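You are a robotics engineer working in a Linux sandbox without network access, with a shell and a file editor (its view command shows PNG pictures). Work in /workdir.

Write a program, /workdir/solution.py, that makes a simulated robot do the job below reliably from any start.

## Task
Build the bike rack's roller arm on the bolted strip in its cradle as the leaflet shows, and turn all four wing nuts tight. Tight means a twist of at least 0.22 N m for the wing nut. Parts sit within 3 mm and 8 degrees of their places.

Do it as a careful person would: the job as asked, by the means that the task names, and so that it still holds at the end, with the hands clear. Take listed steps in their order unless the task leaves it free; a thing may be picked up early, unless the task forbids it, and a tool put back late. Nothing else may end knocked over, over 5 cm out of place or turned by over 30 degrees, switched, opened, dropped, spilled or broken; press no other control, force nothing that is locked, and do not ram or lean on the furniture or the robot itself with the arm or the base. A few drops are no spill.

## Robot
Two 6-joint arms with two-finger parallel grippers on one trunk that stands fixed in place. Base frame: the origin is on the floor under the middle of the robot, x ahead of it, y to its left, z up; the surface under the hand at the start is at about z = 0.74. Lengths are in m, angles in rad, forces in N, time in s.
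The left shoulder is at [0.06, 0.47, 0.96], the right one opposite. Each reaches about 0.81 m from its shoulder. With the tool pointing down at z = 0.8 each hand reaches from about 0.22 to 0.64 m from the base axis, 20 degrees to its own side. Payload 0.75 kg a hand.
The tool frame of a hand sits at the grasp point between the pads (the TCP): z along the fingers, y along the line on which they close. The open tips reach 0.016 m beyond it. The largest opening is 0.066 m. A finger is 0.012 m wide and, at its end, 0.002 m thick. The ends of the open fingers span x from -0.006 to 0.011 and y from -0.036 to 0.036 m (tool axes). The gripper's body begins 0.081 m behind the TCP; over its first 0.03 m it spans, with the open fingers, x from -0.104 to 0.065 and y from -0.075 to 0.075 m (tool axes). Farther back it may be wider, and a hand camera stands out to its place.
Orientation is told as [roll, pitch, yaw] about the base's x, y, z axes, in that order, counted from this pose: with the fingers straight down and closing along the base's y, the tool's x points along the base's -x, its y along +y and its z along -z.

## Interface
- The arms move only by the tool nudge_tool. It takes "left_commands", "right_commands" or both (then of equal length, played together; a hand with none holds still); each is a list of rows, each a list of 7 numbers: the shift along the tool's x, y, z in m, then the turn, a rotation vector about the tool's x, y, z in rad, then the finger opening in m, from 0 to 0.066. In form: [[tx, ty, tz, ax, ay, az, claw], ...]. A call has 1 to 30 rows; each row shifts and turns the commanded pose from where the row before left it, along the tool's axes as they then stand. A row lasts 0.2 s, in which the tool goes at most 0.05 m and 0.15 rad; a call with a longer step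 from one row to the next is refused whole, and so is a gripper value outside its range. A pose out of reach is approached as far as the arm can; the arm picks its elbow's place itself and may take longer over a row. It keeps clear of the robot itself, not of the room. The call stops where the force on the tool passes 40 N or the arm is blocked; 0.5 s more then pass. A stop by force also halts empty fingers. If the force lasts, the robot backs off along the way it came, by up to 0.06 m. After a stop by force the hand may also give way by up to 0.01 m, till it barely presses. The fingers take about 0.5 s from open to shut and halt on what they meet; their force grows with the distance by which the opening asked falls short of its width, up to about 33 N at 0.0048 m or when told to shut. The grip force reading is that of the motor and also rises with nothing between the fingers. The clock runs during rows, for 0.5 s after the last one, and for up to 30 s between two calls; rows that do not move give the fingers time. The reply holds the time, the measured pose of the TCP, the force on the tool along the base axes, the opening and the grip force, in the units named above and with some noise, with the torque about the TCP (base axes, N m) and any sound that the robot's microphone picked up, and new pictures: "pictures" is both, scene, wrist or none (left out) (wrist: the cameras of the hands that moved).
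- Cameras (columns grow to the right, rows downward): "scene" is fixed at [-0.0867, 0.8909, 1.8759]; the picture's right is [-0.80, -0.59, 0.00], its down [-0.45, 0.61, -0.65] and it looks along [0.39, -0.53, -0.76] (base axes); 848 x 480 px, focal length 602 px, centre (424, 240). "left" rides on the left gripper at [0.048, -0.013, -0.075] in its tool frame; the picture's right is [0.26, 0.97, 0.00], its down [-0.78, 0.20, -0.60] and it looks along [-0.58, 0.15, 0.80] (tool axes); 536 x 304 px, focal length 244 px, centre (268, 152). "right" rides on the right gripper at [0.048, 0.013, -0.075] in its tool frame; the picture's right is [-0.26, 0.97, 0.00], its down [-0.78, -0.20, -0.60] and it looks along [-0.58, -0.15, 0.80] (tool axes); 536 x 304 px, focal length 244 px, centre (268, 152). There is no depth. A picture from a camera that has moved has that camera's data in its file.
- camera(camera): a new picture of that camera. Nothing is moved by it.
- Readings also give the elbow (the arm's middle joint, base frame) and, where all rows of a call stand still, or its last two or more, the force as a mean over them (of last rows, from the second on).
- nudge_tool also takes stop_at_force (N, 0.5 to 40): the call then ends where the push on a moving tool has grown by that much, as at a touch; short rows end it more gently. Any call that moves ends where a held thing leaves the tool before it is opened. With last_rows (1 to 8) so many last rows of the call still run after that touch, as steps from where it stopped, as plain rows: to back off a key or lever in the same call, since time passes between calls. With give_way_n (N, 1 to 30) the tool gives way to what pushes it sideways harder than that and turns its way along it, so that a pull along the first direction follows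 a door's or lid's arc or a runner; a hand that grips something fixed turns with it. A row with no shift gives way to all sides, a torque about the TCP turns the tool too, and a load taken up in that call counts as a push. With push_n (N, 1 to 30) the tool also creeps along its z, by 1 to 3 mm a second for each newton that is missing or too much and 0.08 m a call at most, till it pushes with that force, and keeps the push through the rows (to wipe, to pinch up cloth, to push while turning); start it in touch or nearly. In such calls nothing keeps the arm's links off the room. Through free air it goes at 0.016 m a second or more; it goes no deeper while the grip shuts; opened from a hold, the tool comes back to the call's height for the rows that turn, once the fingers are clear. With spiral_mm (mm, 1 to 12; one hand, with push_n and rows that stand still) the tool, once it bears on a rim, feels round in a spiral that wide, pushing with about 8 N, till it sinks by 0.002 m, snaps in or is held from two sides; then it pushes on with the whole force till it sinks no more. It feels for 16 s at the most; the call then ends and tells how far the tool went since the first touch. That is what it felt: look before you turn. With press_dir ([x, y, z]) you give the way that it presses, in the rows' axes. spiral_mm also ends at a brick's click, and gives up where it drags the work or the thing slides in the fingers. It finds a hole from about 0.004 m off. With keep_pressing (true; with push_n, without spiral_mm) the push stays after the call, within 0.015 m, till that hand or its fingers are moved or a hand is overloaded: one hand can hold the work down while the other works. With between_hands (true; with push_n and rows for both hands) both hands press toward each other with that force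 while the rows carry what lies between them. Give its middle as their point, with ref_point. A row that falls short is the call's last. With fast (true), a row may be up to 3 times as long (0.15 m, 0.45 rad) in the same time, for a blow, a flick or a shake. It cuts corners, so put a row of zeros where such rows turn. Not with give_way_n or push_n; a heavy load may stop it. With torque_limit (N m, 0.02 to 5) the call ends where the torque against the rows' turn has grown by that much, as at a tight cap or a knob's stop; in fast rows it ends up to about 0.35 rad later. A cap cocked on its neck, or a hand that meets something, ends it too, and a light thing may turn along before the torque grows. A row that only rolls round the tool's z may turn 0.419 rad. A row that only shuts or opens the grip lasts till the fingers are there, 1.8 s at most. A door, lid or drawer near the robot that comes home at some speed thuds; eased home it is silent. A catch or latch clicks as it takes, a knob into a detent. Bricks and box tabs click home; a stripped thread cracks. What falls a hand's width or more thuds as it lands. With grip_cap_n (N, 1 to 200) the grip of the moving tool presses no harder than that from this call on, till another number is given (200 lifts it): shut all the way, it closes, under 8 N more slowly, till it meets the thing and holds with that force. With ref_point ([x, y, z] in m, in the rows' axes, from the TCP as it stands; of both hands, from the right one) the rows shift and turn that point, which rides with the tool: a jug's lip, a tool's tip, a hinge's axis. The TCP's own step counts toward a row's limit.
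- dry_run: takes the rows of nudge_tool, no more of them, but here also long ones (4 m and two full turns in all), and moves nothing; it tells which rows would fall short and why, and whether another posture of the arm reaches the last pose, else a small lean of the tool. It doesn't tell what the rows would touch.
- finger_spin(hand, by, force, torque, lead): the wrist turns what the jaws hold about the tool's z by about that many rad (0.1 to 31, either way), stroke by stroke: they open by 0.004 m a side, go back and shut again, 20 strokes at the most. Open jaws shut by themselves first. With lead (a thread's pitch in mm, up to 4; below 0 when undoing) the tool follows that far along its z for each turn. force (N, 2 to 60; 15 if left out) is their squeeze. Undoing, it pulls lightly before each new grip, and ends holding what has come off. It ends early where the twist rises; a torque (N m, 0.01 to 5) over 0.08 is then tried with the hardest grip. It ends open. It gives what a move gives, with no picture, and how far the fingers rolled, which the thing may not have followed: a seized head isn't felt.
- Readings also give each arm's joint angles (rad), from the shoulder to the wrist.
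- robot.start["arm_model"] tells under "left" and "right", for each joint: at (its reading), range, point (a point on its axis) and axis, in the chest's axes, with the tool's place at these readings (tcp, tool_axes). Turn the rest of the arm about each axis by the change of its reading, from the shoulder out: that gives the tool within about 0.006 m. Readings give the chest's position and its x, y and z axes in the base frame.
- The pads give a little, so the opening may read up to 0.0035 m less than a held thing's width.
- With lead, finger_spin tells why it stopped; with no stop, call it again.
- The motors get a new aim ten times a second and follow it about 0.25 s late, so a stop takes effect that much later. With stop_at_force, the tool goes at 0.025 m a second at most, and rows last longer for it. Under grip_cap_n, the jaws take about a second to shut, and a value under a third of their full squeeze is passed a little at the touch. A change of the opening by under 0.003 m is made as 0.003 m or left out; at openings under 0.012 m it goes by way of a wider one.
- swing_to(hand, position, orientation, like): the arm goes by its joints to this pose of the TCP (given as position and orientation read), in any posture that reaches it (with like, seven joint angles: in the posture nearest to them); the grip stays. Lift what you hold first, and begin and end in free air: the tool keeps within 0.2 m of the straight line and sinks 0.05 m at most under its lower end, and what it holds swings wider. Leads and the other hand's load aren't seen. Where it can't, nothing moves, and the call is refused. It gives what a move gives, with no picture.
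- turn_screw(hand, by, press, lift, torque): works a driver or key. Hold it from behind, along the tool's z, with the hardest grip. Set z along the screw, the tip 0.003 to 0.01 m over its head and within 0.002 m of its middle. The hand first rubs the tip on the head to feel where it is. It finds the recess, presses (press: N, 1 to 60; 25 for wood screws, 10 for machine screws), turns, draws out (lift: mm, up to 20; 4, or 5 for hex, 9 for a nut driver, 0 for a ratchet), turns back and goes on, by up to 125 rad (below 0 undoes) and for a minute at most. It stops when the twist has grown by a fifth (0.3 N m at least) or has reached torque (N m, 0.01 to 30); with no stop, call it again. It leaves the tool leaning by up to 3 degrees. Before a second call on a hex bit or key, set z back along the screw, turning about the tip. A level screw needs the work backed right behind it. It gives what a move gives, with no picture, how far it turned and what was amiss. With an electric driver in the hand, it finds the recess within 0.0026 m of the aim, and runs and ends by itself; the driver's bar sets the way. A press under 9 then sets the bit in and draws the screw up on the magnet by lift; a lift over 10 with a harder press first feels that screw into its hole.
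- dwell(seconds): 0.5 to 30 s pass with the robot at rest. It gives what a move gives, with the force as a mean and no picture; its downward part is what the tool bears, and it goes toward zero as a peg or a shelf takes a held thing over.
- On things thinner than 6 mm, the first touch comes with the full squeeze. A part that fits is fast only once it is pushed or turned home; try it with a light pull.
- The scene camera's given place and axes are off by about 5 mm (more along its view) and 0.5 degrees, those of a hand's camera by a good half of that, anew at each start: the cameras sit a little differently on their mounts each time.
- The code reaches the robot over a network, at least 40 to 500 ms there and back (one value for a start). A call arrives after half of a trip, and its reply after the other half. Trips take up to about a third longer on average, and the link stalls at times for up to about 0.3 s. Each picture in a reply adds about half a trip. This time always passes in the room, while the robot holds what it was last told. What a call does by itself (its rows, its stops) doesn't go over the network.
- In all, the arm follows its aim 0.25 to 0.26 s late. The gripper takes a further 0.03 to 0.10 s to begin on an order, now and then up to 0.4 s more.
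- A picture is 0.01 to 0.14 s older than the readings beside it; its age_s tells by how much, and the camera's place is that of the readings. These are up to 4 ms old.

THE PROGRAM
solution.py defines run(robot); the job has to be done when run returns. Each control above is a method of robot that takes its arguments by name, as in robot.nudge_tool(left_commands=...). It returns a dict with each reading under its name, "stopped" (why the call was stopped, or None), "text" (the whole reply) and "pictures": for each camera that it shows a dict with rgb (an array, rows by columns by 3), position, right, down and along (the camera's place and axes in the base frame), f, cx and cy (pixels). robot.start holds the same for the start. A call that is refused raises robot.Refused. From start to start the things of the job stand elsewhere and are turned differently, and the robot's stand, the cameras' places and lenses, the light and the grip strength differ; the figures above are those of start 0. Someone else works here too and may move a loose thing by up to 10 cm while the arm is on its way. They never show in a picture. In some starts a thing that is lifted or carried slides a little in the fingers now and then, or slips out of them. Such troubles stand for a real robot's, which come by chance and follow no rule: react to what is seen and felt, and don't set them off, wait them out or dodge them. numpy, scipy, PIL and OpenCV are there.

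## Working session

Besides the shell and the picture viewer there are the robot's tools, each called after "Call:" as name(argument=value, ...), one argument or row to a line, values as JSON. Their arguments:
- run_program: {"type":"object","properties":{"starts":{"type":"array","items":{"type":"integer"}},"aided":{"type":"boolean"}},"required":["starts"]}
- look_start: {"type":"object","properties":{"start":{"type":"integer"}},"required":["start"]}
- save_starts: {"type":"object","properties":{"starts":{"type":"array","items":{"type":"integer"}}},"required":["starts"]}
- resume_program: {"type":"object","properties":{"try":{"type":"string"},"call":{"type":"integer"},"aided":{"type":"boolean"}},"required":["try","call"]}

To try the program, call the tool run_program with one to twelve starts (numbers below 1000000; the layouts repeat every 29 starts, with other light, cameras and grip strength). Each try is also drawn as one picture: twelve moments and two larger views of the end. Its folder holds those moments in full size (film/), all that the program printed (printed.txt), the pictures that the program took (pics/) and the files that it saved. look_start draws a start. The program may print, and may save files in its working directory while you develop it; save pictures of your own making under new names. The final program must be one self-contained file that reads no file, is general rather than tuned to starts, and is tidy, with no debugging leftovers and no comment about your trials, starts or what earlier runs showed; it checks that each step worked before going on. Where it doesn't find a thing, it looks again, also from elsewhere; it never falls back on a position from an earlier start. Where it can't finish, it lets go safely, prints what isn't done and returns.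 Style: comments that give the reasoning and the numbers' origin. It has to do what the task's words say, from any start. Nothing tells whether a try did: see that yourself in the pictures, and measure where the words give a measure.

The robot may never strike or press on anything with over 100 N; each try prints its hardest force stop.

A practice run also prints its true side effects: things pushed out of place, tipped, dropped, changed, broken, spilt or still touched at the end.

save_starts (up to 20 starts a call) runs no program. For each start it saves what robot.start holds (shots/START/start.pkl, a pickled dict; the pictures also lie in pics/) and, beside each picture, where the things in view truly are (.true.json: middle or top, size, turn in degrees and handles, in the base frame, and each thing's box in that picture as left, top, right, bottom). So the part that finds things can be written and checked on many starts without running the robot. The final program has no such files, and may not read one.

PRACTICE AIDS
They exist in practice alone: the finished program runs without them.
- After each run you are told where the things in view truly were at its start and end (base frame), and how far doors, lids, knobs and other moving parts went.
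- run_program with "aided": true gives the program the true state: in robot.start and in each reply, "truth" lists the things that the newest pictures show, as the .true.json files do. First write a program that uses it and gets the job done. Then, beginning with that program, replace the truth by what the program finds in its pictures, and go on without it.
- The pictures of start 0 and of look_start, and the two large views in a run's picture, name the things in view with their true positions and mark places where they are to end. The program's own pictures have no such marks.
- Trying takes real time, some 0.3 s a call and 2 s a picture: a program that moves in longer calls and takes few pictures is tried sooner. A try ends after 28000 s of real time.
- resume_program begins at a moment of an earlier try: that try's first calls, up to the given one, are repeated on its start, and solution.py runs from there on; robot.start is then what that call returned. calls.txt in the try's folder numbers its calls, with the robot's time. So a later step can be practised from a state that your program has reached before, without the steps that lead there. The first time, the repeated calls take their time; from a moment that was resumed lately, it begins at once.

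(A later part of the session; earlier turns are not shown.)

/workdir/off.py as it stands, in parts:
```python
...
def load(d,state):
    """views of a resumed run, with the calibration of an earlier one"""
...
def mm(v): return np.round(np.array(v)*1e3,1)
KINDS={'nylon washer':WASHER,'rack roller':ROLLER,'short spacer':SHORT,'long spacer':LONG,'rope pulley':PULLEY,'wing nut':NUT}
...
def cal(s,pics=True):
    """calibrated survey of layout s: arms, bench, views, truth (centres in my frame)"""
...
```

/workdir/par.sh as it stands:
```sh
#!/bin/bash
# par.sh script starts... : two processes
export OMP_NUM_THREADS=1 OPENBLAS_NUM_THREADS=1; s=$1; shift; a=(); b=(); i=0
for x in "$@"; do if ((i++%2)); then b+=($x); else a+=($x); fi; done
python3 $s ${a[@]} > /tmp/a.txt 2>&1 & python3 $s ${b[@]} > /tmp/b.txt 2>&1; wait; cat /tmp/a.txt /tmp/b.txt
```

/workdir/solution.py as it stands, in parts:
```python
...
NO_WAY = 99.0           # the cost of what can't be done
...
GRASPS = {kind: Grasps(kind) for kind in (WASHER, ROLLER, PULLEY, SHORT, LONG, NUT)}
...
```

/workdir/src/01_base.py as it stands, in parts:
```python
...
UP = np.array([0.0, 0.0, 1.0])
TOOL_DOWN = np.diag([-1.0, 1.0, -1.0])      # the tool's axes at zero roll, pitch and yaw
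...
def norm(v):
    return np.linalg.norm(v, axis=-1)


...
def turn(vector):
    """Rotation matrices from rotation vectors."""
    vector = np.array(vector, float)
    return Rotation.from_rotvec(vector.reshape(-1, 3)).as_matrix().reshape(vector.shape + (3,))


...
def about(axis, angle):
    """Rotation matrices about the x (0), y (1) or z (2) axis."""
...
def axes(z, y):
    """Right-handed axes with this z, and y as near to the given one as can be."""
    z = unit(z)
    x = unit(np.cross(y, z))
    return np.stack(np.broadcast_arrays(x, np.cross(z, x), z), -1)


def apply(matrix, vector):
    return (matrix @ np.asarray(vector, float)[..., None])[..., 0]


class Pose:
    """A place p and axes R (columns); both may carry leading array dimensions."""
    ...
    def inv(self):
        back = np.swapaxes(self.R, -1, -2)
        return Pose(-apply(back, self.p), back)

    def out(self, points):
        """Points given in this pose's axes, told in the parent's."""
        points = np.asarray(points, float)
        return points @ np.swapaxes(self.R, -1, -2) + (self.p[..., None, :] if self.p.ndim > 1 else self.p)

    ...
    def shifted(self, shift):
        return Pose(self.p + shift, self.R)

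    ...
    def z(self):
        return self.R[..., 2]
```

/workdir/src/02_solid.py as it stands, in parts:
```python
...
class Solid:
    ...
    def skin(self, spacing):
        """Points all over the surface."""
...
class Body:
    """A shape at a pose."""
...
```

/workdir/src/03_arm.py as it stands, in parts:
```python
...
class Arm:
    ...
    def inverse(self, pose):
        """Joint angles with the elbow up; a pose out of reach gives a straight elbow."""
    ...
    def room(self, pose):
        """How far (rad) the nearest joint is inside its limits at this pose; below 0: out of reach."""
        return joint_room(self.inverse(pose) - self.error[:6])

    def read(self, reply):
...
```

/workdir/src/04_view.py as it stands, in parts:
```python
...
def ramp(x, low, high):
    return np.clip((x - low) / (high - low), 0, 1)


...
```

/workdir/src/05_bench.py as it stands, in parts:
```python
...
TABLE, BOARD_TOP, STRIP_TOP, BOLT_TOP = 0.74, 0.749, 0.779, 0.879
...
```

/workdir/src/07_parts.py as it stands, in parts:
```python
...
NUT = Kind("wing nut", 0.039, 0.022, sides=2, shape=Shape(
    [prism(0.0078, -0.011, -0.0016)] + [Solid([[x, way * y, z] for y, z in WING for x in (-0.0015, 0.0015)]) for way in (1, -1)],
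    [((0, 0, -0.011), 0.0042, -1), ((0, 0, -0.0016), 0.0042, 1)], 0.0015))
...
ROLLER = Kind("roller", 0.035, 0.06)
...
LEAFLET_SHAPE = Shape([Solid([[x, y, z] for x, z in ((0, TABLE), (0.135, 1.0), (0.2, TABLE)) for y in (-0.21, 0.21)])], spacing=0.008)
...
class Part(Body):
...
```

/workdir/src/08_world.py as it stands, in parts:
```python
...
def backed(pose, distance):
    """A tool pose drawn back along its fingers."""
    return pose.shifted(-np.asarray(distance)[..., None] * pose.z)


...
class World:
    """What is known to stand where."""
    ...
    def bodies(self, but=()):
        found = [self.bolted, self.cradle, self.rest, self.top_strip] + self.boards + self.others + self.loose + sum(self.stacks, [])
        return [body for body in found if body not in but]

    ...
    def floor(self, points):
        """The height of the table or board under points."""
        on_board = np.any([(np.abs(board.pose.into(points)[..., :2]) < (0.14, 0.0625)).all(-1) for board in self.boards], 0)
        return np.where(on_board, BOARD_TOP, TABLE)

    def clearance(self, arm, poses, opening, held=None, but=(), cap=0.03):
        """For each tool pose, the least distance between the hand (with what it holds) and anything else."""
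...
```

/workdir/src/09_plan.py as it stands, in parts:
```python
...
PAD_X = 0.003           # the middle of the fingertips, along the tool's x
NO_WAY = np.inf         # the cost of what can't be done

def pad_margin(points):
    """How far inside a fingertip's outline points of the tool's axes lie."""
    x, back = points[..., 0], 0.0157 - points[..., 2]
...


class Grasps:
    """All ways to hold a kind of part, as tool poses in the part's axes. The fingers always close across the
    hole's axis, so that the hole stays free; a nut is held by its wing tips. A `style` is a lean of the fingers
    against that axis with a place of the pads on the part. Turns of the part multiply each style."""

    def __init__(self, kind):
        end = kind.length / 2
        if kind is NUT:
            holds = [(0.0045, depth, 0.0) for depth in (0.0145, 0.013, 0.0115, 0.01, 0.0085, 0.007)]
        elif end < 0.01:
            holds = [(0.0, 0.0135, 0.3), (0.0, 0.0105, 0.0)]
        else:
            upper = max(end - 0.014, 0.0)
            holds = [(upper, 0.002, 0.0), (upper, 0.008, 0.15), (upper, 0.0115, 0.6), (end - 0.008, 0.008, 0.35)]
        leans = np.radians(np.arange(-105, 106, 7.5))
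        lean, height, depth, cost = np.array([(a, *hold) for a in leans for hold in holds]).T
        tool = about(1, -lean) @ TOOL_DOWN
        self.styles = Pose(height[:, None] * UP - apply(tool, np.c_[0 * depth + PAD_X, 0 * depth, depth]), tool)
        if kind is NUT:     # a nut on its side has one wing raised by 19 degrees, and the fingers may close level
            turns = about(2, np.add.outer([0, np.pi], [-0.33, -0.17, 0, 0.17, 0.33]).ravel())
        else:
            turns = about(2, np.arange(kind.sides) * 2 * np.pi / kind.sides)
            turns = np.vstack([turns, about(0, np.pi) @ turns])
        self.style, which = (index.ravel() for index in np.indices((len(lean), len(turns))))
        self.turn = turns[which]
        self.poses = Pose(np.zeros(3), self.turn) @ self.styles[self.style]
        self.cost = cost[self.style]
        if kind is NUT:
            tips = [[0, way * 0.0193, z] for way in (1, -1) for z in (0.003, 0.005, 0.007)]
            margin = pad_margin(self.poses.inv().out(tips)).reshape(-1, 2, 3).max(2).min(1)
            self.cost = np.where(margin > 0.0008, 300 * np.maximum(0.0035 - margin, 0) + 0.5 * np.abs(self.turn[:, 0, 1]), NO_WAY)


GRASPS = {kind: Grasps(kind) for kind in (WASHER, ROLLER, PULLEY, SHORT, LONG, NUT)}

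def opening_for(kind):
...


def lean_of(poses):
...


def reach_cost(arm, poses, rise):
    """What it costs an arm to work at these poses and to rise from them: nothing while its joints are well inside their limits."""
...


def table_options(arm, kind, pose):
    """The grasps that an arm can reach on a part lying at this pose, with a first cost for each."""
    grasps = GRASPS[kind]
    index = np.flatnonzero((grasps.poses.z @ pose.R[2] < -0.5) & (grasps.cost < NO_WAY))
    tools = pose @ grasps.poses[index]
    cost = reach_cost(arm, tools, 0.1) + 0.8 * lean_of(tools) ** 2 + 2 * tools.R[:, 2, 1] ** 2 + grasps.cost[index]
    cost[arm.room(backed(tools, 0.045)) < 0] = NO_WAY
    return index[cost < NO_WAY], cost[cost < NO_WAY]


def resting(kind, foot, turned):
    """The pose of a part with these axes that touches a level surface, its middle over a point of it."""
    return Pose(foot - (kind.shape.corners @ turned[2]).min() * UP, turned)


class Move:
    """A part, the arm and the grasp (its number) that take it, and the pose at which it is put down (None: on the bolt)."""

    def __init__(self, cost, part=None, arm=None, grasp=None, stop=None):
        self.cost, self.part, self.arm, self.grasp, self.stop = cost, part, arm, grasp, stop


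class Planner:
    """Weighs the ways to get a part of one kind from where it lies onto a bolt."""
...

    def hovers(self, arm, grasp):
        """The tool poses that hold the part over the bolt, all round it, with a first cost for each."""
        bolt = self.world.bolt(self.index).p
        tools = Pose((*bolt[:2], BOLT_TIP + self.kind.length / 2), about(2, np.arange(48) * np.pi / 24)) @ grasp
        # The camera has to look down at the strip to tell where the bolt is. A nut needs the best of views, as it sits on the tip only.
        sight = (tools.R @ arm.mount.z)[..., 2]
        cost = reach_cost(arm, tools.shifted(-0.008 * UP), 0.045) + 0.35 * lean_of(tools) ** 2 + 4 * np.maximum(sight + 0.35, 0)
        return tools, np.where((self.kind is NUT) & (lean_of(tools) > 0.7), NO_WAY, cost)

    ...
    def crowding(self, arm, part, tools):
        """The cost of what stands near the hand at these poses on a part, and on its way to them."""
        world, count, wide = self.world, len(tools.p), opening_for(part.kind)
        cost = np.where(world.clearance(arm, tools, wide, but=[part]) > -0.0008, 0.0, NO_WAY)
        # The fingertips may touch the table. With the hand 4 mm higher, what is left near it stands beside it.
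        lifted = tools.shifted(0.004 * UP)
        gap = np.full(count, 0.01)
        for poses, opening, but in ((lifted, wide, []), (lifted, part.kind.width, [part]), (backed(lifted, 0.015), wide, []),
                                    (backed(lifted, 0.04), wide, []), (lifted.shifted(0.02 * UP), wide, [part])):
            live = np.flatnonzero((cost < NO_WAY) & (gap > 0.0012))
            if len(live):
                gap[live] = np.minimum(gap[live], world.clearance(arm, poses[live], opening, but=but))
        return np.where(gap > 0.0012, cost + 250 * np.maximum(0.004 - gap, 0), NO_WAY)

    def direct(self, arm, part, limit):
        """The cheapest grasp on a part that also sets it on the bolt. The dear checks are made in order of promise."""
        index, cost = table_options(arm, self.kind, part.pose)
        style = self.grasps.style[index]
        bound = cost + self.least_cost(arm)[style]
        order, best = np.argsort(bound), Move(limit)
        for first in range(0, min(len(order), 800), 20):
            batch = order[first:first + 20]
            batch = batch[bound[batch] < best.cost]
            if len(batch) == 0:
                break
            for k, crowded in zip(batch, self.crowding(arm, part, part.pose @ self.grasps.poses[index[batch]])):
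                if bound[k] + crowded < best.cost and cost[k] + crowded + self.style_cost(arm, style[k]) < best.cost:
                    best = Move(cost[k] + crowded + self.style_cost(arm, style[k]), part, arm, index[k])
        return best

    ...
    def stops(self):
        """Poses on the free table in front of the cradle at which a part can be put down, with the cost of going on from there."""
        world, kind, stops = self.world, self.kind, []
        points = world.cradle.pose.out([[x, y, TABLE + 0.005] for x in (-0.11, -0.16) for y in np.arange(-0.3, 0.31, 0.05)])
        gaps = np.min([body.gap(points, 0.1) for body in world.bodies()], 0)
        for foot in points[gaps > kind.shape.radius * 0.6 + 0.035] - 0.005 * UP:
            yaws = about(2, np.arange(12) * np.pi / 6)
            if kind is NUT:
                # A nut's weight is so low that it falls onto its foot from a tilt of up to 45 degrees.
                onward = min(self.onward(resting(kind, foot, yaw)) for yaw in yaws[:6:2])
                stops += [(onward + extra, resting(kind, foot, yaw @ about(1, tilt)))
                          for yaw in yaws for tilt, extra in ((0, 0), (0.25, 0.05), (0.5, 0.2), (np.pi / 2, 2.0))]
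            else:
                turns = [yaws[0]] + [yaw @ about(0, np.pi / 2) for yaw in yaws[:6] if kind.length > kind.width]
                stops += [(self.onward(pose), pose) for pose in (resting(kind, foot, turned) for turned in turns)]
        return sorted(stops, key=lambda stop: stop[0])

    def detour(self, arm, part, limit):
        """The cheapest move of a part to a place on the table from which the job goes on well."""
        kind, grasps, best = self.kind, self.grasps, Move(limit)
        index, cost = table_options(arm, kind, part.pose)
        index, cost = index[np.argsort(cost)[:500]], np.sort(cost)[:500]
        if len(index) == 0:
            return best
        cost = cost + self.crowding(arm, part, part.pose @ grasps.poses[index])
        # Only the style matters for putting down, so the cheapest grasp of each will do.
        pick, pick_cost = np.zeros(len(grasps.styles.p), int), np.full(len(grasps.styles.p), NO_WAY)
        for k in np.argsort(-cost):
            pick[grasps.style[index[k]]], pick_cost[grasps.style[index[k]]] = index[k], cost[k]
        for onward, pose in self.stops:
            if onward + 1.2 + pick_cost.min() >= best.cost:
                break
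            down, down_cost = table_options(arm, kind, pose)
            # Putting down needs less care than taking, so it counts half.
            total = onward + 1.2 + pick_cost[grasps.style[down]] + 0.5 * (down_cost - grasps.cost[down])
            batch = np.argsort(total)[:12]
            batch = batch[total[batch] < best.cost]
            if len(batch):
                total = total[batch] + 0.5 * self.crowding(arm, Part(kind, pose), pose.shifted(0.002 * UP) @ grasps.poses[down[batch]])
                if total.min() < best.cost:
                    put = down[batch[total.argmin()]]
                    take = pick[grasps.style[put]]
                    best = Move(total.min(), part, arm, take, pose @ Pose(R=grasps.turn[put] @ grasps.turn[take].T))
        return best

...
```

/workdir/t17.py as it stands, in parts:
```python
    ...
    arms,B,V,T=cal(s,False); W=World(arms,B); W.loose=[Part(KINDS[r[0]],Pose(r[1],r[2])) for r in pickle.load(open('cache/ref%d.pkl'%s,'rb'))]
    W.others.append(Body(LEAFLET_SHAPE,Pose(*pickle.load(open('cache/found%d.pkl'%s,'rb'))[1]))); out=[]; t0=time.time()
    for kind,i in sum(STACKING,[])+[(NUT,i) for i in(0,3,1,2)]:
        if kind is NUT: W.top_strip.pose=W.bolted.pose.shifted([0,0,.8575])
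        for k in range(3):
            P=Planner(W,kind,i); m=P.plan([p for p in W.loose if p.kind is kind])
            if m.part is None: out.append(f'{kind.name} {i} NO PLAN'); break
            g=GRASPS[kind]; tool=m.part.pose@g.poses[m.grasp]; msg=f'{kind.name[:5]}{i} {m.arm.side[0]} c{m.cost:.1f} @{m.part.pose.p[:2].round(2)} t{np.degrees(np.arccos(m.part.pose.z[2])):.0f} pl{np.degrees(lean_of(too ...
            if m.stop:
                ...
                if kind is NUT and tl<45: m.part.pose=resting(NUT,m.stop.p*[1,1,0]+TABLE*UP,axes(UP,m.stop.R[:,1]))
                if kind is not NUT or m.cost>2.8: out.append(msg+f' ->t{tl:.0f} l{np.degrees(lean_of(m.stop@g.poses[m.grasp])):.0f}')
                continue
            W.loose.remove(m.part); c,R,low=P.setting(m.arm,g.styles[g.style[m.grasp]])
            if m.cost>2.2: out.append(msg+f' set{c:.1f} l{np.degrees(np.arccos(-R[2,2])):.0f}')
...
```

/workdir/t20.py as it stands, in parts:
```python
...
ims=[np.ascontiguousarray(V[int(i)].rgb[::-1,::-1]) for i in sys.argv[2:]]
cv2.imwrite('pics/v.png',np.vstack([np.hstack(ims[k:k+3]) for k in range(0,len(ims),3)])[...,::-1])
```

View /workdir/start0/pics/000_scene.png

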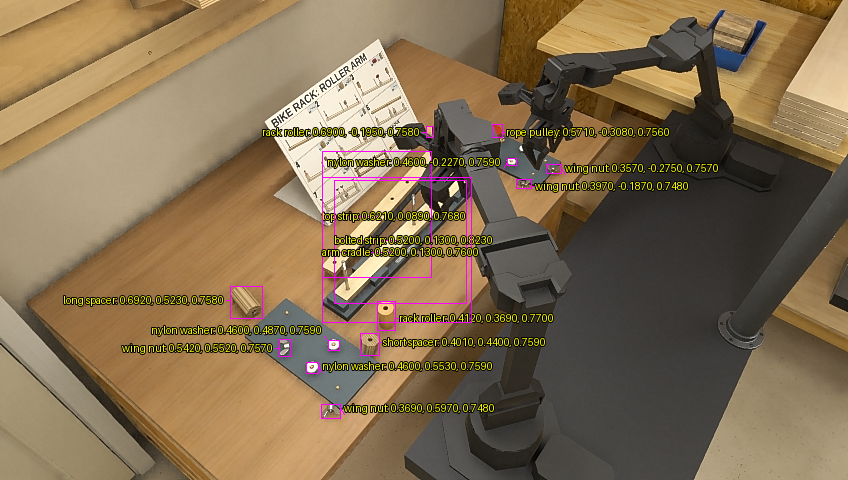

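```bash
cd /workdir; cat > t30.py <<'E'
from off import *
import sys
s=int(sys.argv[1])
arms,B,V,T=cal(s,False); W=World(arms,B); W.loose=[Part(KINDS[r[0]],Pose(r[1],r[2])) for r in pickle.load(open('cache/ref%d.pkl'%s,'rb'))]
W.others.append(Body(LEAFLET_SHAPE,Pose(*pickle.load(open('cache/found%d.pkl'%s,'rb'))[1])))
P=Planner(W,NUT,0); g=GRASPS[NUT]
print('valid styles',len(set(g.style[g.cost<NO_WAY])),len(g.styles.p))
for p in W.loose:
    if p.kind is not NUT: continue
    sk=p.pose.out(NUT.skin); print('nut',p.pose.p,'tilt',np.degrees(np.arccos(p.pose.z[2])).round(),'y',p.pose.R[2,1].round(2),'under',mm((sk[:,2]-W.floor(sk)).min()))
    for a in arms:
        i,c=table_options(a,NUT,p.pose)
        if not len(i): continue
        tools=p.pose@g.poses[i]; cl=W.clearance(a,tools,opening_for(NUT),but=[p]); cr=P.crowding(a,p,tools)
        print(a.side,len(i),'clear',(cl>-.0008).sum(),'crowd ok',(cr<NO_WAY).sum(), 'style leans ok',sorted(set(np.degrees(np.arctan2(g.styles.z[g.style[i[cr<NO_WAY]],0],-g.styles.z[g.style[i[cr<NO_WAY]],2])).round())))
for o,pose in P.stops[:6]:
  for a in arms:
    i,c=table_options(a,NUT,pose)
    if not len(i): continue
    cr=P.crowding(a,Part(NUT,pose),pose.shifted(.002*UP)@g.poses[i])
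    print(round(o,2),pose.p,np.degrees(np.arccos(pose.z[2])).round(),a.side,len(i),sorted(set(np.degrees(np.arctan2(g.styles.z[g.style[i[cr<NO_WAY]],0],-g.styles.z[g.style[i[cr<NO_WAY]],2])).round())))
E
python t30.py 1 | sed 's/np.float64//g;s/[()]//g'
```

```text
valid styles 174 174
nut [0.3465 0.477  0.7563] tilt 94.0 y 0.0 under -0.3
left 166 clear 38 crowd ok 35 style leans ok [-105.0, -98.0, -90.0, 90.0, 98.0]
nut [0.3107 0.3484 0.7484] tilt 142.0 y 0.01 under 1.1
left 96 clear 5 crowd ok 5 style leans ok [-105.0, -98.0, -90.0, 105.0]
nut [ 0.3642 -0.289   0.745 ] tilt 115.0 y -0.07 under -1.4
right 217 clear 0 crowd ok 0 style leans ok []
nut [ 0.3618 -0.407   0.7594] tilt 0.0 y -0.0 under -0.6
right 650 clear 586 crowd ok 586 style leans ok [-45.0, -38.0, -30.0, -23.0, -15.0, -7.0, 0.0, 7.0, 15.0, 23.0, 30.0, 38.0, 45.0, 53.0, 60.0]
0.0 [0.3638 0.0316 0.751 ] 0.0 left 472 [-23.0, -15.0, -7.0, 0.0, 7.0, 15.0, 23.0, 30.0, 38.0, 45.0]
0.0 [0.3638 0.0316 0.751 ] 0.0 right 345 [-23.0, -15.0, -7.0, 0.0, 7.0, 15.0, 23.0, 30.0, 38.0, 45.0]
0.0 [0.3638 0.0316 0.751 ] 0.0 left 556 [-30.0, -23.0, -15.0, -7.0, 0.0, 7.0, 15.0, 23.0, 30.0, 38.0, 45.0, 53.0]
0.0 [0.3638 0.0316 0.751 ] 0.0 right 338 [-30.0, -23.0, -15.0, -7.0, 0.0, 7.0, 15.0, 23.0, 30.0, 38.0, 45.0, 53.0]
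0.0 [0.3638 0.0316 0.751 ] 0.0 left 499 [-45.0, -38.0, -30.0, -23.0, -15.0, -7.0, 0.0, 7.0, 15.0, 23.0, 30.0, 38.0, 45.0, 53.0]
0.0 [0.3638 0.0316 0.751 ] 0.0 right 142 [-45.0, -38.0, -30.0, 0.0, 7.0, 15.0, 23.0, 30.0, 38.0, 45.0, 53.0]
0.0 [0.3638 0.0316 0.751 ] 0.0 left 413 [-45.0, -38.0, -30.0, -23.0, -15.0, -7.0, 0.0, 7.0, 15.0, 23.0, 30.0, 38.0, 45.0, 53.0]
0.0 [0.3638 0.0316 0.751 ] 0.0 right 338 [-45.0, -38.0, -30.0, -23.0, -15.0, -7.0, 0.0, 7.0, 15.0, 23.0, 30.0, 38.0, 45.0, 53.0]
0.0 [0.3638 0.0316 0.751 ] 0.0 left 147 [-45.0, -38.0, -30.0, -23.0, -15.0, -7.0, 0.0, 7.0, 15.0, 23.0, 30.0, 38.0, 45.0, 53.0]
0.0 [0.3638 0.0316 0.751 ] 0.0 right 339 [-45.0, -38.0, -30.0, -23.0, -15.0, -7.0, 0.0, 7.0, 15.0, 23.0, 30.0, 38.0, 45.0, 53.0]
0.0 [0.3638 0.0316 0.751 ] 0.0 left 336 [-30.0, -23.0, -15.0, -7.0, 0.0, 7.0, 15.0, 23.0, 30.0, 38.0, 45.0, 53.0]
0.0 [0.3638 0.0316 0.751 ] 0.0 right 222 [-23.0, -15.0, -7.0, 0.0, 7.0, 15.0, 23.0, 30.0, 38.0, 45.0]
```

```bash
cd /workdir; cp -r src bak/src_0210; cat > t31.py <<'E'
from off import *
import sys
s=0
arms,B,V,T=cal(s,False); W=World(arms,B); W.loose=[Part(KINDS[r[0]],Pose(r[1],r[2])) for r in pickle.load(open('cache/ref%d.pkl'%s,'rb'))]
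W.others.append(Body(LEAFLET_SHAPE,Pose(*pickle.load(open('cache/found%d.pkl'%s,'rb'))[1])))
P=Planner(W,ROLLER,3); g=GRASPS[ROLLER]
p=[p for p in W.loose if p.kind is ROLLER and p.pose.p[0]>.6][0]; print(p.pose.p,p.pose.z); sk=p.pose.out(ROLLER.skin); print(sk[:,2].min())
a=arms[1]
i,c=table_options(a,ROLLER,p.pose); tools=p.pose@g.poses[i]
cl=W.clearance(a,tools,opening_for(ROLLER),but=[p]); print(len(i),(cl>-.0008).sum())
for k in np.argsort(-cl)[:8]:
    t=tools[k:k+1]
    gaps=[mm(W.clearance(a,t,.047,but=[b for b in W.bodies() if b is not o])[0]) for o in [None,W.others[-1],W.top_strip,W.boards[1]]]
    print(np.degrees(lean_of(tools[k])).round(),tools[k].R[2,1].round(2),c[k].round(2),mm(cl[k]),gaps,P.crowding(a,p,t),a.inverse(tools[k]).round(2))
# distances of all lying parts
for s in range(29):
    for r in pickle.load(open('cache/ref%d.pkl'%s,'rb')):
        d=min(norm((r[1]-a.shoulder)[:2]) for a in arms)
        if d>.6: print(s,r[0],r[1].round(2),round(d,3),np.degrees(np.arccos(r[2][2,2])).round())
E
python t31.py | sed 's/np.float64//g;s/[()]//g'
```

```text
[ 0.6911 -0.1926  0.7577] [-0.9982  0.0507 -0.0335]
0.7392533639606702
97 0
38.0 0.49 1.88 -1.2 [-1.2, -1.2, -1.2, -1.2] [inf] [0.34 1.05 0.98 0.52 0.56 0.12]
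43.0 0.49 2.0 -1.5 [-1.4, -1.4, -1.5, -1.4] [inf] [0.37 0.99 1.14 0.56 0.34 0.08]
28.0 0.25 1.58 -3.8 [4.6, 4.6, -3.8, 4.6] [inf] [0.42 1.1  0.81 0.03 0.74 0.5 ]
34.0 0.49 1.86 -3.9 [-3.9, -3.9, -3.9, -3.9] [inf] [0.32 1.12 0.81 0.5  0.79 0.16]
38.0 0.49 1.48 -3.9 [-3.9, -3.9, -3.9, -3.9] [inf] [0.34 1.06 0.96 0.51 0.57 0.13]
43.0 0.49 1.54 -4.0 [-4.0, -4.0, -4.0, -4.0] [inf] [0.37 1.01 1.12 0.55 0.34 0.09]
38.0 0.49 1.59 -4.1 [-4.1, -4.1, -4.1, -4.1] [inf] [0.35 1.04 1.01 0.53 0.54 0.11]
43.0 0.49 1.82 -4.2 [-4.2, -4.2, -4.2, -4.2] [inf] [0.37 0.99 1.16 0.58 0.32 0.06]
0 rack roller [ 0.69 -0.19  0.76] 0.689 92.0
0 long spacer [0.69 0.53 0.76] 0.633 89.0
3 long spacer [0.67 0.54 0.76] 0.611 89.0
3 wing nut [ 0.65 -0.37  0.75] 0.603 90.0
4 wing nut [ 0.65 -0.3   0.75] 0.62 92.0
5 long spacer [0.68 0.32 0.76] 0.637 91.0
9 rack roller [ 0.67 -0.28  0.76] 0.643 91.0
14 long spacer [0.65 0.34 0.76] 0.602 91.0
17 rope pulley [ 0.64 -0.31  0.75] 0.601 18.0
21 rack roller [ 0.62 -0.24  0.78] 0.603 0.0
23 rack roller [0.63 0.27 0.78] 0.603 0.0
26 rack roller [ 0.66 -0.28  0.76] 0.625 88.0
```

```bash
cd /workdir; python - <<'E'
import re
s=open('src/09_plan.py').read()
old=s[s.index("        end = kind.length / 2\n"):s.index("GRASPS = ")]
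new='''        end = kind.length / 2
        # A hold: the height on the part, the place on the pads (the tool's x and z) that meets it there, and a cost.
        if kind is NUT:
            holds = [(0.005, PAD_X + x, z, 0.0) for x in (-0.0025, 0, 0.0025) for z in (0.0155, 0.0143, 0.013, 0.011, 0.009, 0.007)]
        elif end < 0.01:
            holds = [(0.0, PAD_X, 0.0135, 0.3), (0.0, PAD_X, 0.0105, 0.0)]
        else:
            upper = max(end - 0.014, 0.0)
            holds = [(upper, PAD_X, 0.002, 0.0), (upper, PAD_X, 0.008, 0.15), (upper, PAD_X, 0.012, 0.7), (end - 0.008, PAD_X, 0.008, 0.35)]
        lean, height, x, z, cost = np.array([(a, *hold) for a in np.radians(np.arange(-120, 121, 7.5)) for hold in holds]).T
        tool = about(1, -lean) @ TOOL_DOWN
        self.styles = Pose(height[:, None] * UP - apply(tool, np.c_[x, 0 * x, z]), tool)
        if kind is NUT:     # a nut on its side has one wing raised by 19 degrees, and the fingers may close level
            turns = about(2, np.add.outer([0, np.pi], [-0.33, -0.17, 0, 0.17, 0.33]).ravel())
        else:
            turns = about(2, np.linspace(0, 2 * np.pi, 8 if kind.sides == 8 else 36, endpoint=False))
            turns = np.vstack([turns, about(0, np.pi) @ turns])
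        self.style, which = (index.ravel() for index in np.indices((len(lean), len(turns))))
        self.turn = turns[which]
        self.poses = Pose(np.zeros(3), self.turn) @ self.styles[self.style]
        self.cost = cost[self.style]
        if kind is NUT:     # the more of both wing tips the pads cover, the firmer it sits
            tips = [[x, way * 0.0193, z] for way in (1, -1) for x in (-0.001, 0.001) for z in np.linspace(0.002, 0.008, 5)]
            covered = ramp(pad_margin(self.poses.inv().out(tips)), -0.0005, 0.002).reshape(-1, 2, 10).mean(2).min(1)
            self.cost = np.where(covered > 0.2, 2 * (1 - covered) ** 2 + 0.5 * np.abs(self.turn[:, 0, 1]), NO_WAY)


'''
s=s.replace(old,new)
old=s[s.index("def table_options"):s.index("def resting")]
s=s.replace(old,'''def fingertips(opening):
    """The corners of both fingers' ends."""
    return np.array([[x, way * (opening / 2 + y), 0.016] for x in (-0.0016, 0.008) for y in (0, 0.0028) for way in (1, -1)])


''')
s=s.replace('''    def hovers(self''','''    def options(self, arm, pose):
        """The grasps that an arm can reach on a part lying at this pose, with a first cost for each."""
        grasps = self.grasps
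        index = np.flatnonzero((grasps.poses.z @ pose.R[2] < -0.5) & (grasps.cost < NO_WAY))
        tips = (pose @ grasps.poses[index]).out(fingertips(opening_for(self.kind)))
        index = index[(tips[..., 2] - self.world.floor(tips)).min(1) > -TOUCH]
        tools = pose @ grasps.poses[index]
        cost = reach_cost(arm, tools, 0.1) + 0.8 * lean_of(tools) ** 2 + 2 * tools.R[:, 2, 1] ** 2 + grasps.cost[index]
        cost[arm.room(backed(tools, 0.045)) < 0] = NO_WAY
        return index[cost < NO_WAY], cost[cost < NO_WAY]

    def hovers(self''')
s=s.replace("table_options(arm, self.kind, ","self.options(arm, ").replace("table_options(arm, kind, ","self.options(arm, ")
s=s.replace("but=[part]) > -0.0008,","but=[part]) > -TOUCH,")
s=s.replace("NO_WAY = np.inf ","TOUCH = 0.0008          # fingertips may be planned this far into the table: they simply come to rest on it\nNO_WAY = np.inf ")
s=s.replace("((0, 0), (0.25, 0.05), (0.5, 0.2), (np.pi / 2, 2.0))","((0, 0), (0.25, 0.05), (0.45, 0.2), (0.6, 0.6), (1.1, 3.0))")
open('src/09_plan.py','w').write(s)
t=open('t17.py').read()
t=t.replace("; out=[];","; out=[]\n    for p in W.loose:\n        sk=p.pose.out(p.kind.skin); u=(sk[:,2]-W.floor(sk)).min()\n        if u<.0025: p.pose=p.pose.shifted(-u*UP)\n   ")
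t=t.replace("                if kind is not NUT or","                elif kind is NUT: m.part.pose=resting(NUT,m.stop.p*[1,1,0]+TABLE*UP,axes(m.stop.z*[1,1,0],m.stop.R[:,1]*[1,1,0])@about(2,.33))\n                if kind is not NUT or").replace("m.cost>2.8","m.cost>3")
open('t17.py','w').write(t)
E
./par.sh t17.py 0 1 3 5 9 13 14 17
```

```text
0 37s rolle3 r c3.9 @[ 0.69 -0.19] t92 pl37 ->t90 l30; wing 0 l c2.3 @[0.37 0.6 ] t89 pl51 set0.1 l38; wing 2 r c3.2 @[ 0.4  -0.19] t89 pl26 ->t14 l53
3 15s wing nut 1 NO PLAN; wing nut 2 NO PLAN
9 16s wing nut 1 NO PLAN; wing nut 2 NO PLAN
14 15s wing 0 l c2.4 @[0.35 0.43] t90 pl55 set0.1 l38; wing 1 r c3.2 @[ 0.41 -0.47] t90 pl24 ->t14 l53; wing nut 2 NO PLAN
1 94s wing 2 l c5.0 @[0.31 0.35] t142 pl22 ->t63 l57
5 58s 
13 46s wing 3 r c5.3 @[ 0.45 -0.5 ] t88 pl32 ->t63 l57; wing nut 1 NO PLAN; wing nut 2 NO PLAN
17 34s wing 3 l c6.1 @[0.36 0.57] t95 pl18 ->t63 l49; wing nut 1 NO PLAN; wing nut 2 NO PLAN
```

```bash
cd /workdir; cat > t30.py <<'E'
from off import *
import sys
for s in map(int,sys.argv[1:]):
  arms,B,V,T=cal(s,False); W=World(arms,B); W.loose=[Part(KINDS[r[0]],Pose(r[1],r[2])) for r in pickle.load(open('cache/ref%d.pkl'%s,'rb'))]
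  W.others.append(Body(LEAFLET_SHAPE,Pose(*pickle.load(open('cache/found%d.pkl'%s,'rb'))[1])))
  W.loose=[p for p in W.loose if p.kind is NUT]
  P=Planner(W,NUT,1); g=GRASPS[NUT]; print(s,B.places[0],[round(o,1) for o,_ in P.stops[:1]])
  for p in W.loose:
    sk=p.pose.out(NUT.skin); u=(sk[:,2]-W.floor(sk)).min()
    if u<.0025: p.pose=p.pose.shifted(-u*UP)
    print(' nut',p.pose.p.round(2),'tilt',np.degrees(np.arccos(p.pose.z[2])).round(),'y',p.pose.R[2,1].round(2),'under',mm(u),end=' ')
    for a in arms:
        i,c=P.options(a,p.pose)
        if not len(i): continue
        tools=p.pose@g.poses[i]; cl=W.clearance(a,tools,opening_for(NUT),but=[p]); cr=P.crowding(a,p,tools)
        print(a.side,len(i),'clear',(cl>-.0008).sum(),'ok',(cr<NO_WAY).sum(), 'leans',sorted(set(np.degrees(np.arctan2(g.styles.z[g.style[i[cr<NO_WAY]],0],-g.styles.z[g.style[i[cr<NO_WAY]],2])).round().astype(int))),end='')
    print()
E
python t30.py 3 9 14 13 | sed 's/np.int64//g;s/[()]//g'
```

```text
3 [0.5224 0.0317 0.004 ] [np.float640.2]
 nut [0.41 0.44 0.76] tilt 90.0 y -0.03 under -0.6 left 314 clear 301 ok 47 leans [-105, -98, -90, -82, -75, -68, -60, -53, -45, -38, 45, 53, 60, 68, 75, 82, 90, 98]
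 nut [0.52 0.47 0.76] tilt 89.0 y -0.0 under 0.0 left 612 clear 529 ok 452 leans [-120, -112, -105, -98, -90, -82, -75, -68, -60, -53, -45, -38, -30, 45, 53, 60, 68, 75, 82, 90, 98, 105, 112, 120]
 nut [ 0.65 -0.37  0.75] tilt 90.0 y -0.35 under 0.1 
 nut [ 0.35 -0.44  0.75] tilt 92.0 y -0.28 under -0.4 
9 [ 0.5124  0.0733 -0.0103] [np.float640.1]
 nut [0.36 0.45 0.75] tilt 92.0 y 0.35 under 0.2 
 nut [0.4  0.5  0.76] tilt 0.0 y -0.0 under -0.6 left 1684 clear 1536 ok 1536 leans [-53, -45, -38, -30, -23, -15, -7, 0, 7, 15, 23, 30, 38, 45, 53, 60]
 nut [ 0.36 -0.25  0.75] tilt 88.0 y -0.35 under -0.6 right 32 clear 26 ok 0 leans []
 nut [ 0.4  -0.39  0.75] tilt 88.0 y -0.24 under -0.4 right 49 clear 49 ok 49 leans [-120, -112, -105, -98, -90, -82, -75, -68, 68, 75, 82, 90, 98]
14 [ 0.478  -0.0193 -0.001 ] [np.float640.1]
 nut [0.3  0.34 0.75] tilt 89.0 y -0.3 under -1.2 
 nut [0.35 0.43 0.76] tilt 90.0 y 0.02 under -0.6 left 584 clear 544 ok 499 leans [-120, -112, -105, -98, -90, -82, -75, -68, -60, -53, -45, -38, 53, 60, 68, 75, 82, 90, 98, 105, 112, 120]
 nut [ 0.37 -0.34  0.75] tilt 0.0 y 0.0 under -1.0 right 1460 clear 1167 ok 1081 leans [-45, -38, -30, -23, -15, -7, 0, 7, 15, 23, 30, 38, 45, 53]
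 nut [ 0.41 -0.47  0.76] tilt 90.0 y 0.28 under -0.1 right 6 clear 4 ok 4 leans [-112, -68, 68, 112]
13 [ 0.4189 -0.1702  0.0006] [np.float640.0]
 nut [0.24 0.25 0.75] tilt 91.0 y 0.32 under 0.3 
 nut [0.31 0.3  0.75] tilt 91.0 y -0.04 under -0.2 left 282 clear 256 ok 256 leans [-120, -112, -105, -98, -90, -82, -75, -68, -60, -53, 53, 60, 68, 75, 82, 90, 98, 105, 112, 120]
 nut [ 0.45 -0.5   0.76] tilt 88.0 y -0.01 under -0.6 right 527 clear 143 ok 133 leans [-120, -112, -105, -98, -90, -68, 98, 105, 112, 120]
 nut [ 0.25 -0.61  0.75] tilt 87.0 y 0.4 under -0.0 
```

```bash
cd /workdir; python - <<'E'
s=open('src/09_plan.py').read()
s=s.replace("for z in (0.0155, 0.0143, 0.013, 0.011, 0.009, 0.007)]","for z in (0.0125, 0.0095, 0.0065)]")
old=s[s.index("        if kind is NUT:     # the more"):s.index("GRASPS = ")]
s=s.replace(old,"\n\n")
s=s.replace('''class Grasps:''','''def wing_cost(grasps):
    """The more of both wing tips the pads cover, the firmer a nut sits in them."""
    tips = [[x, way * 0.0193, z] for way in (1, -1) for x in (-0.001, 0.001) for z in np.linspace(0.002, 0.008, 5)]
    covered = ramp(pad_margin(grasps.inv().out(tips)), -0.0005, 0.002).reshape(-1, 2, 10).mean(2).min(1)
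    return np.where(covered > 0.2, 2 * (1 - covered) ** 2 + 0.5 * np.abs(grasps.R[:, 0, 1]), NO_WAY)


class Grasps:''')
s=s.replace("TOUCH = 0.0008          # fingertips may be planned this far into the table: they simply come to rest on it\n","")
old=s[s.index("    def options(self"):s.index("    def hovers(self")]
s=s.replace(old,'''    def tools(self, pose, index):
        """The tool's poses for these grasps on a part; fingertips that would go into the table rest on it instead."""
        tools = pose @ self.grasps.poses[index]
        tips = tools.out(fingertips(opening_for(self.kind)))
        return tools.shifted(np.maximum((self.world.floor(tips) - tips[..., 2]).max(-1), 0)[..., None] * UP)

    def options(self, arm, pose):
        """The grasps that an arm can reach on a part lying at this pose, with a first cost for each."""
        grasps = self.grasps
        index = np.flatnonzero(grasps.poses.z @ pose.R[2] < -0.5)
        tools = self.tools(pose, index)
        short = norm(tools.p - pose.out(grasps.poses.p[index]))
        cost = reach_cost(arm, tools, 0.1) + 0.8 * lean_of(tools) ** 2 + 2 * tools.R[:, 2, 1] ** 2 + grasps.cost[index]
        cost += wing_cost(pose.inv() @ tools) if self.kind is NUT else 300 * short
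        good = (cost < NO_WAY) & (short < (0.004 if self.kind is NUT else 0.001)) & (arm.room(backed(tools, 0.045)) > 0)
        return index[good], cost[good]

''')
s=s.replace("> -TOUCH,","> -0.0005,")
s=s.replace("part.pose @ self.grasps.poses[index[batch]]","self.tools(part.pose, index[batch])")
s=s.replace("part, arm, index[k])","part, arm, part.pose.inv() @ self.tools(part.pose, index[k]))")
s=s.replace("self.crowding(arm, part, part.pose @ grasps.poses[index])","self.crowding(arm, part, self.tools(part.pose, index))")
s=s.replace("0.5 * (down_cost - grasps.cost[down])","0.5 * down_cost")
s=s.replace("pose.shifted(0.002 * UP) @ grasps.poses[down[batch]]","self.tools(pose, down[batch]).shifted(0.002 * UP)")
s=s.replace("best = Move(total.min(), part, arm, take, pose @ Pose(R=grasps.turn[put] @ grasps.turn[take].T))","""best = Move(total.min(), part, arm, part.pose.inv() @ self.tools(part.pose, take),
                                pose @ Pose(R=grasps.turn[put] @ grasps.turn[take].T))""")
s=s.replace("the arm and the grasp (its number) that take it","the arm and the grasp (the tool's pose in the part's axes) that take it")
open('src/09_plan.py','w').write(s)
t=open('t17.py').read()
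t=t.replace("g.poses[m.grasp]","m.grasp").replace("g.styles[g.style[m.grasp]]","Pose(R=about(0,np.pi)) @ m.grasp if m.grasp.p[2]<-.004 and kind is not NUT or (abs(m.grasp.p[2])<=.004 and m.grasp.z[2]>0.1 and kind is not NUT) else m.grasp")
open('t17.py','w').write(t)
E
./par.sh t17.py 0 1 3 5 9 13 14 17
```

```text
0 77s rolle3 r c4.2 @[ 0.69 -0.19] t92 pl37 ->t90 l30; wing 1 l c3.1 @[0.37 0.6 ] t89 pl9 ->t26 l57; wing 2 r c3.7 @[ 0.4  -0.19] t89 pl20 ->t26 l49
3 14s wing nut 1 NO PLAN; wing nut 2 NO PLAN
9 23s wing 1 r c3.7 @[ 0.36 -0.25] t88 pl11 ->t34 l56; wing nut 2 NO PLAN
14 46s wing 1 r c3.0 @[ 0.41 -0.47] t90 pl10 ->t26 l57; wing nut 2 NO PLAN
1 103s wing 2 l c5.0 @[0.31 0.35] t142 pl22 ->t63 l57
5 52s 
13 47s wing 3 r c5.2 @[ 0.45 -0.5 ] t88 pl32 ->t63 l57; wing nut 1 NO PLAN; wing nut 2 NO PLAN
17 22s wing nut 3 NO PLAN; wing nut 1 NO PLAN; wing nut 2 NO PLAN
```

```bash
cd /workdir; sed -i 's/tools=p.pose@g.poses\[i\]/tools=P.tools(p.pose,i)/' t30.py; python t30.py 3 17 | sed 's/np.int64//g;s/[()]//g'; python - <<'E'
from off import *
arms,B,V,T=cal(3,False); W=World(arms,B); W.loose=[Part(KINDS[r[0]],Pose(r[1],r[2])) for r in pickle.load(open('cache/ref3.pkl','rb'))]
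p=[p for p in W.loose if p.kind is NUT][3]
print(mm(p.pose.out([[0,w*.0193,z] for w in(1,-1) for z in(.002,.008)])[:,2]-TABLE), mm(p.pose.p[2]-TABLE))
sk=p.pose.out(NUT.skin); k=np.argsort(sk[:,2])[:6]; print(mm(NUT.skin[k]),mm(sk[k,2]-TABLE))
E
```

```text
3 [0.5224 0.0317 0.004 ] [np.float640.2]
 nut [0.41 0.44 0.76] tilt 90.0 y -0.03 under -0.6 left 226 clear 218 ok 6 leans [-82, -75, -68, 75, 82, 90]
 nut [0.52 0.47 0.76] tilt 89.0 y -0.0 under 0.0 left 440 clear 375 ok 295 leans [-120, -112, -105, -98, -90, -82, -75, -68, -60, -53, -45, -38, -30, 45, 53, 60, 68, 75, 82, 90, 98, 105, 112, 120]
 nut [ 0.65 -0.37  0.75] tilt 90.0 y -0.35 under 0.1 
 nut [ 0.35 -0.44  0.75] tilt 92.0 y -0.28 under -0.4 
17 [ 0.5224  0.1288 -0.002 ] [np.float640.0]
 nut [0.36 0.57 0.76] tilt 95.0 y -0.02 under -0.9 left 354 clear 44 ok 0 leans []
 nut [0.35 0.53 0.75] tilt 93.0 y 0.36 under -0.1 
 nut [ 0.34 -0.19  0.75] tilt 91.0 y 0.01 under -0.1 right 205 clear 161 ok 159 leans [-112, -105, -98, -90, -82, -75, -68, -60, -53, -45, 60, 68, 75, 82, 90, 98, 105, 112, 120]
 nut [ 0.35 -0.31  0.75] tilt 90.0 y 0.3 under -0.1 
[ 1.8  1.6 12.7 12.6] 7.3
[[  7.2   3.   -1.6]
 [  7.8   1.   -1.6]
 [  7.8   1.   -6.3]
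 [  7.2   3.  -11. ]
 [  7.8   1.  -11. ]
 [  4.8   6.2  -6.3]] [-0.4 -0.4 -0.2 -0.1 -0.1  1.2]
```

```bash
cd /workdir; python - <<'E'
from off import *
arms,B,V,T=cal(3,False); W=World(arms,B); W.loose=[Part(KINDS[r[0]],Pose(r[1],r[2])) for r in pickle.load(open('cache/ref3.pkl','rb'))]
p=[p for p in W.loose if p.kind is NUT][3]; P=Planner(W,NUT,1); g=GRASPS[NUT]; a=arms[1]
index = np.flatnonzero(g.poses.z @ p.pose.R[2] < -0.95); tools=P.tools(p.pose,index); short=norm(tools.p - p.pose.out(g.poses.p[index]))
w=wing_cost(p.pose.inv()@tools); r=reach_cost(a,tools,.1)
print(len(index),(short<.004).sum(),(w<9).sum(),(r<9).sum(),((w<9)&(short<.004)).sum())
k=np.flatnonzero((short<.004))[:6]; print(mm(short[k]),w[k],r[k],tools.R[k,2,1]); print(a.inverse(tools[k]))
E
```

```text
216 28 2 162 0
[2.7 3.3 3.8 2.5 2.8 3. ] [inf inf inf inf inf inf] [0. 0. 0. 0. 0. 0.] [0.1167 0.1167 0.1167 0.1167 0.1167 0.1167]
[[-0.0425  0.3774  2.2524  0.3872  0.6609  0.3335]
 [-0.0472  0.381   2.2449  0.3839  0.6654  0.3325]
 [-0.0518  0.3845  2.2373  0.3807  0.67    0.3315]
 [ 0.0145  0.3243  2.3337  0.3239  0.5035  0.4371]
 [ 0.0089  0.3276  2.3266  0.3213  0.5078  0.4344]
 [ 0.0034  0.3311  2.3195  0.3187  0.5122  0.4318]]
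```

```bash
cd /workdir; cat > t32.py <<'E'
from off import *
ims=[]
for s in range(29):
  arms,B,V,T=cal(s,False); W=World(arms,B); W.loose=[Part(KINDS[r[0]],Pose(r[1],r[2])) for r in pickle.load(open('cache/ref%d.pkl'%s,'rb'))]
  W.loose=[p for p in W.loose if p.kind is NUT]; P=Planner(W,NUT,1)
  for p in W.loose:
    sk=p.pose.out(NUT.skin); u=(sk[:,2]-W.floor(sk)).min()
    if u<.0025: p.pose=p.pose.shifted(-u*UP)
    n=0
    for a in arms:
        i,c=P.options(a,p.pose)
        i=i[np.argsort(c)[:150]]
        if len(i): n+=(P.crowding(a,p,P.tools(p.pose,i))<NO_WAY).sum()
    if n<8:
        im=np.full((180,180,3),230,np.uint8); px=lambda q:np.round(90-(q[:,1::-1]-p.pose.p[1::-1])*2000).astype(np.int32)
        for b,col in [(b,(120,140,160)) for b in W.boards]+[(o,(200,100,100)) for o in W.loose if o is not p]+[(p,(0,0,0))]:
            for k,so in enumerate(b.shape.solids): cv2.fillConvexPoly(im,cv2.convexHull(px(b.pose.out(so.corners))),col if k==0 or col[0]!=120 else (200,200,0))
        cv2.putText(im,'%d t%.0f r%.2f n%d z%.0f'%(s,np.degrees(np.arccos(p.pose.z[2])),p.pose.R[2,1],n,(p.pose.p[2]-TABLE)*1e3),(2,12),0,.42,(255,0,0)); im[-1]=0; im[:,-1]=0
        ims.append(im)
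print(len(ims))
while len(ims)%7: ims.append(ims[0]*0)
cv2.imwrite('pics/v.png',np.vstack([np.hstack(ims[i:i+7]) for i in range(0,len(ims),7)])[...,::-1])
E
python t32.py
```

```text
39
```

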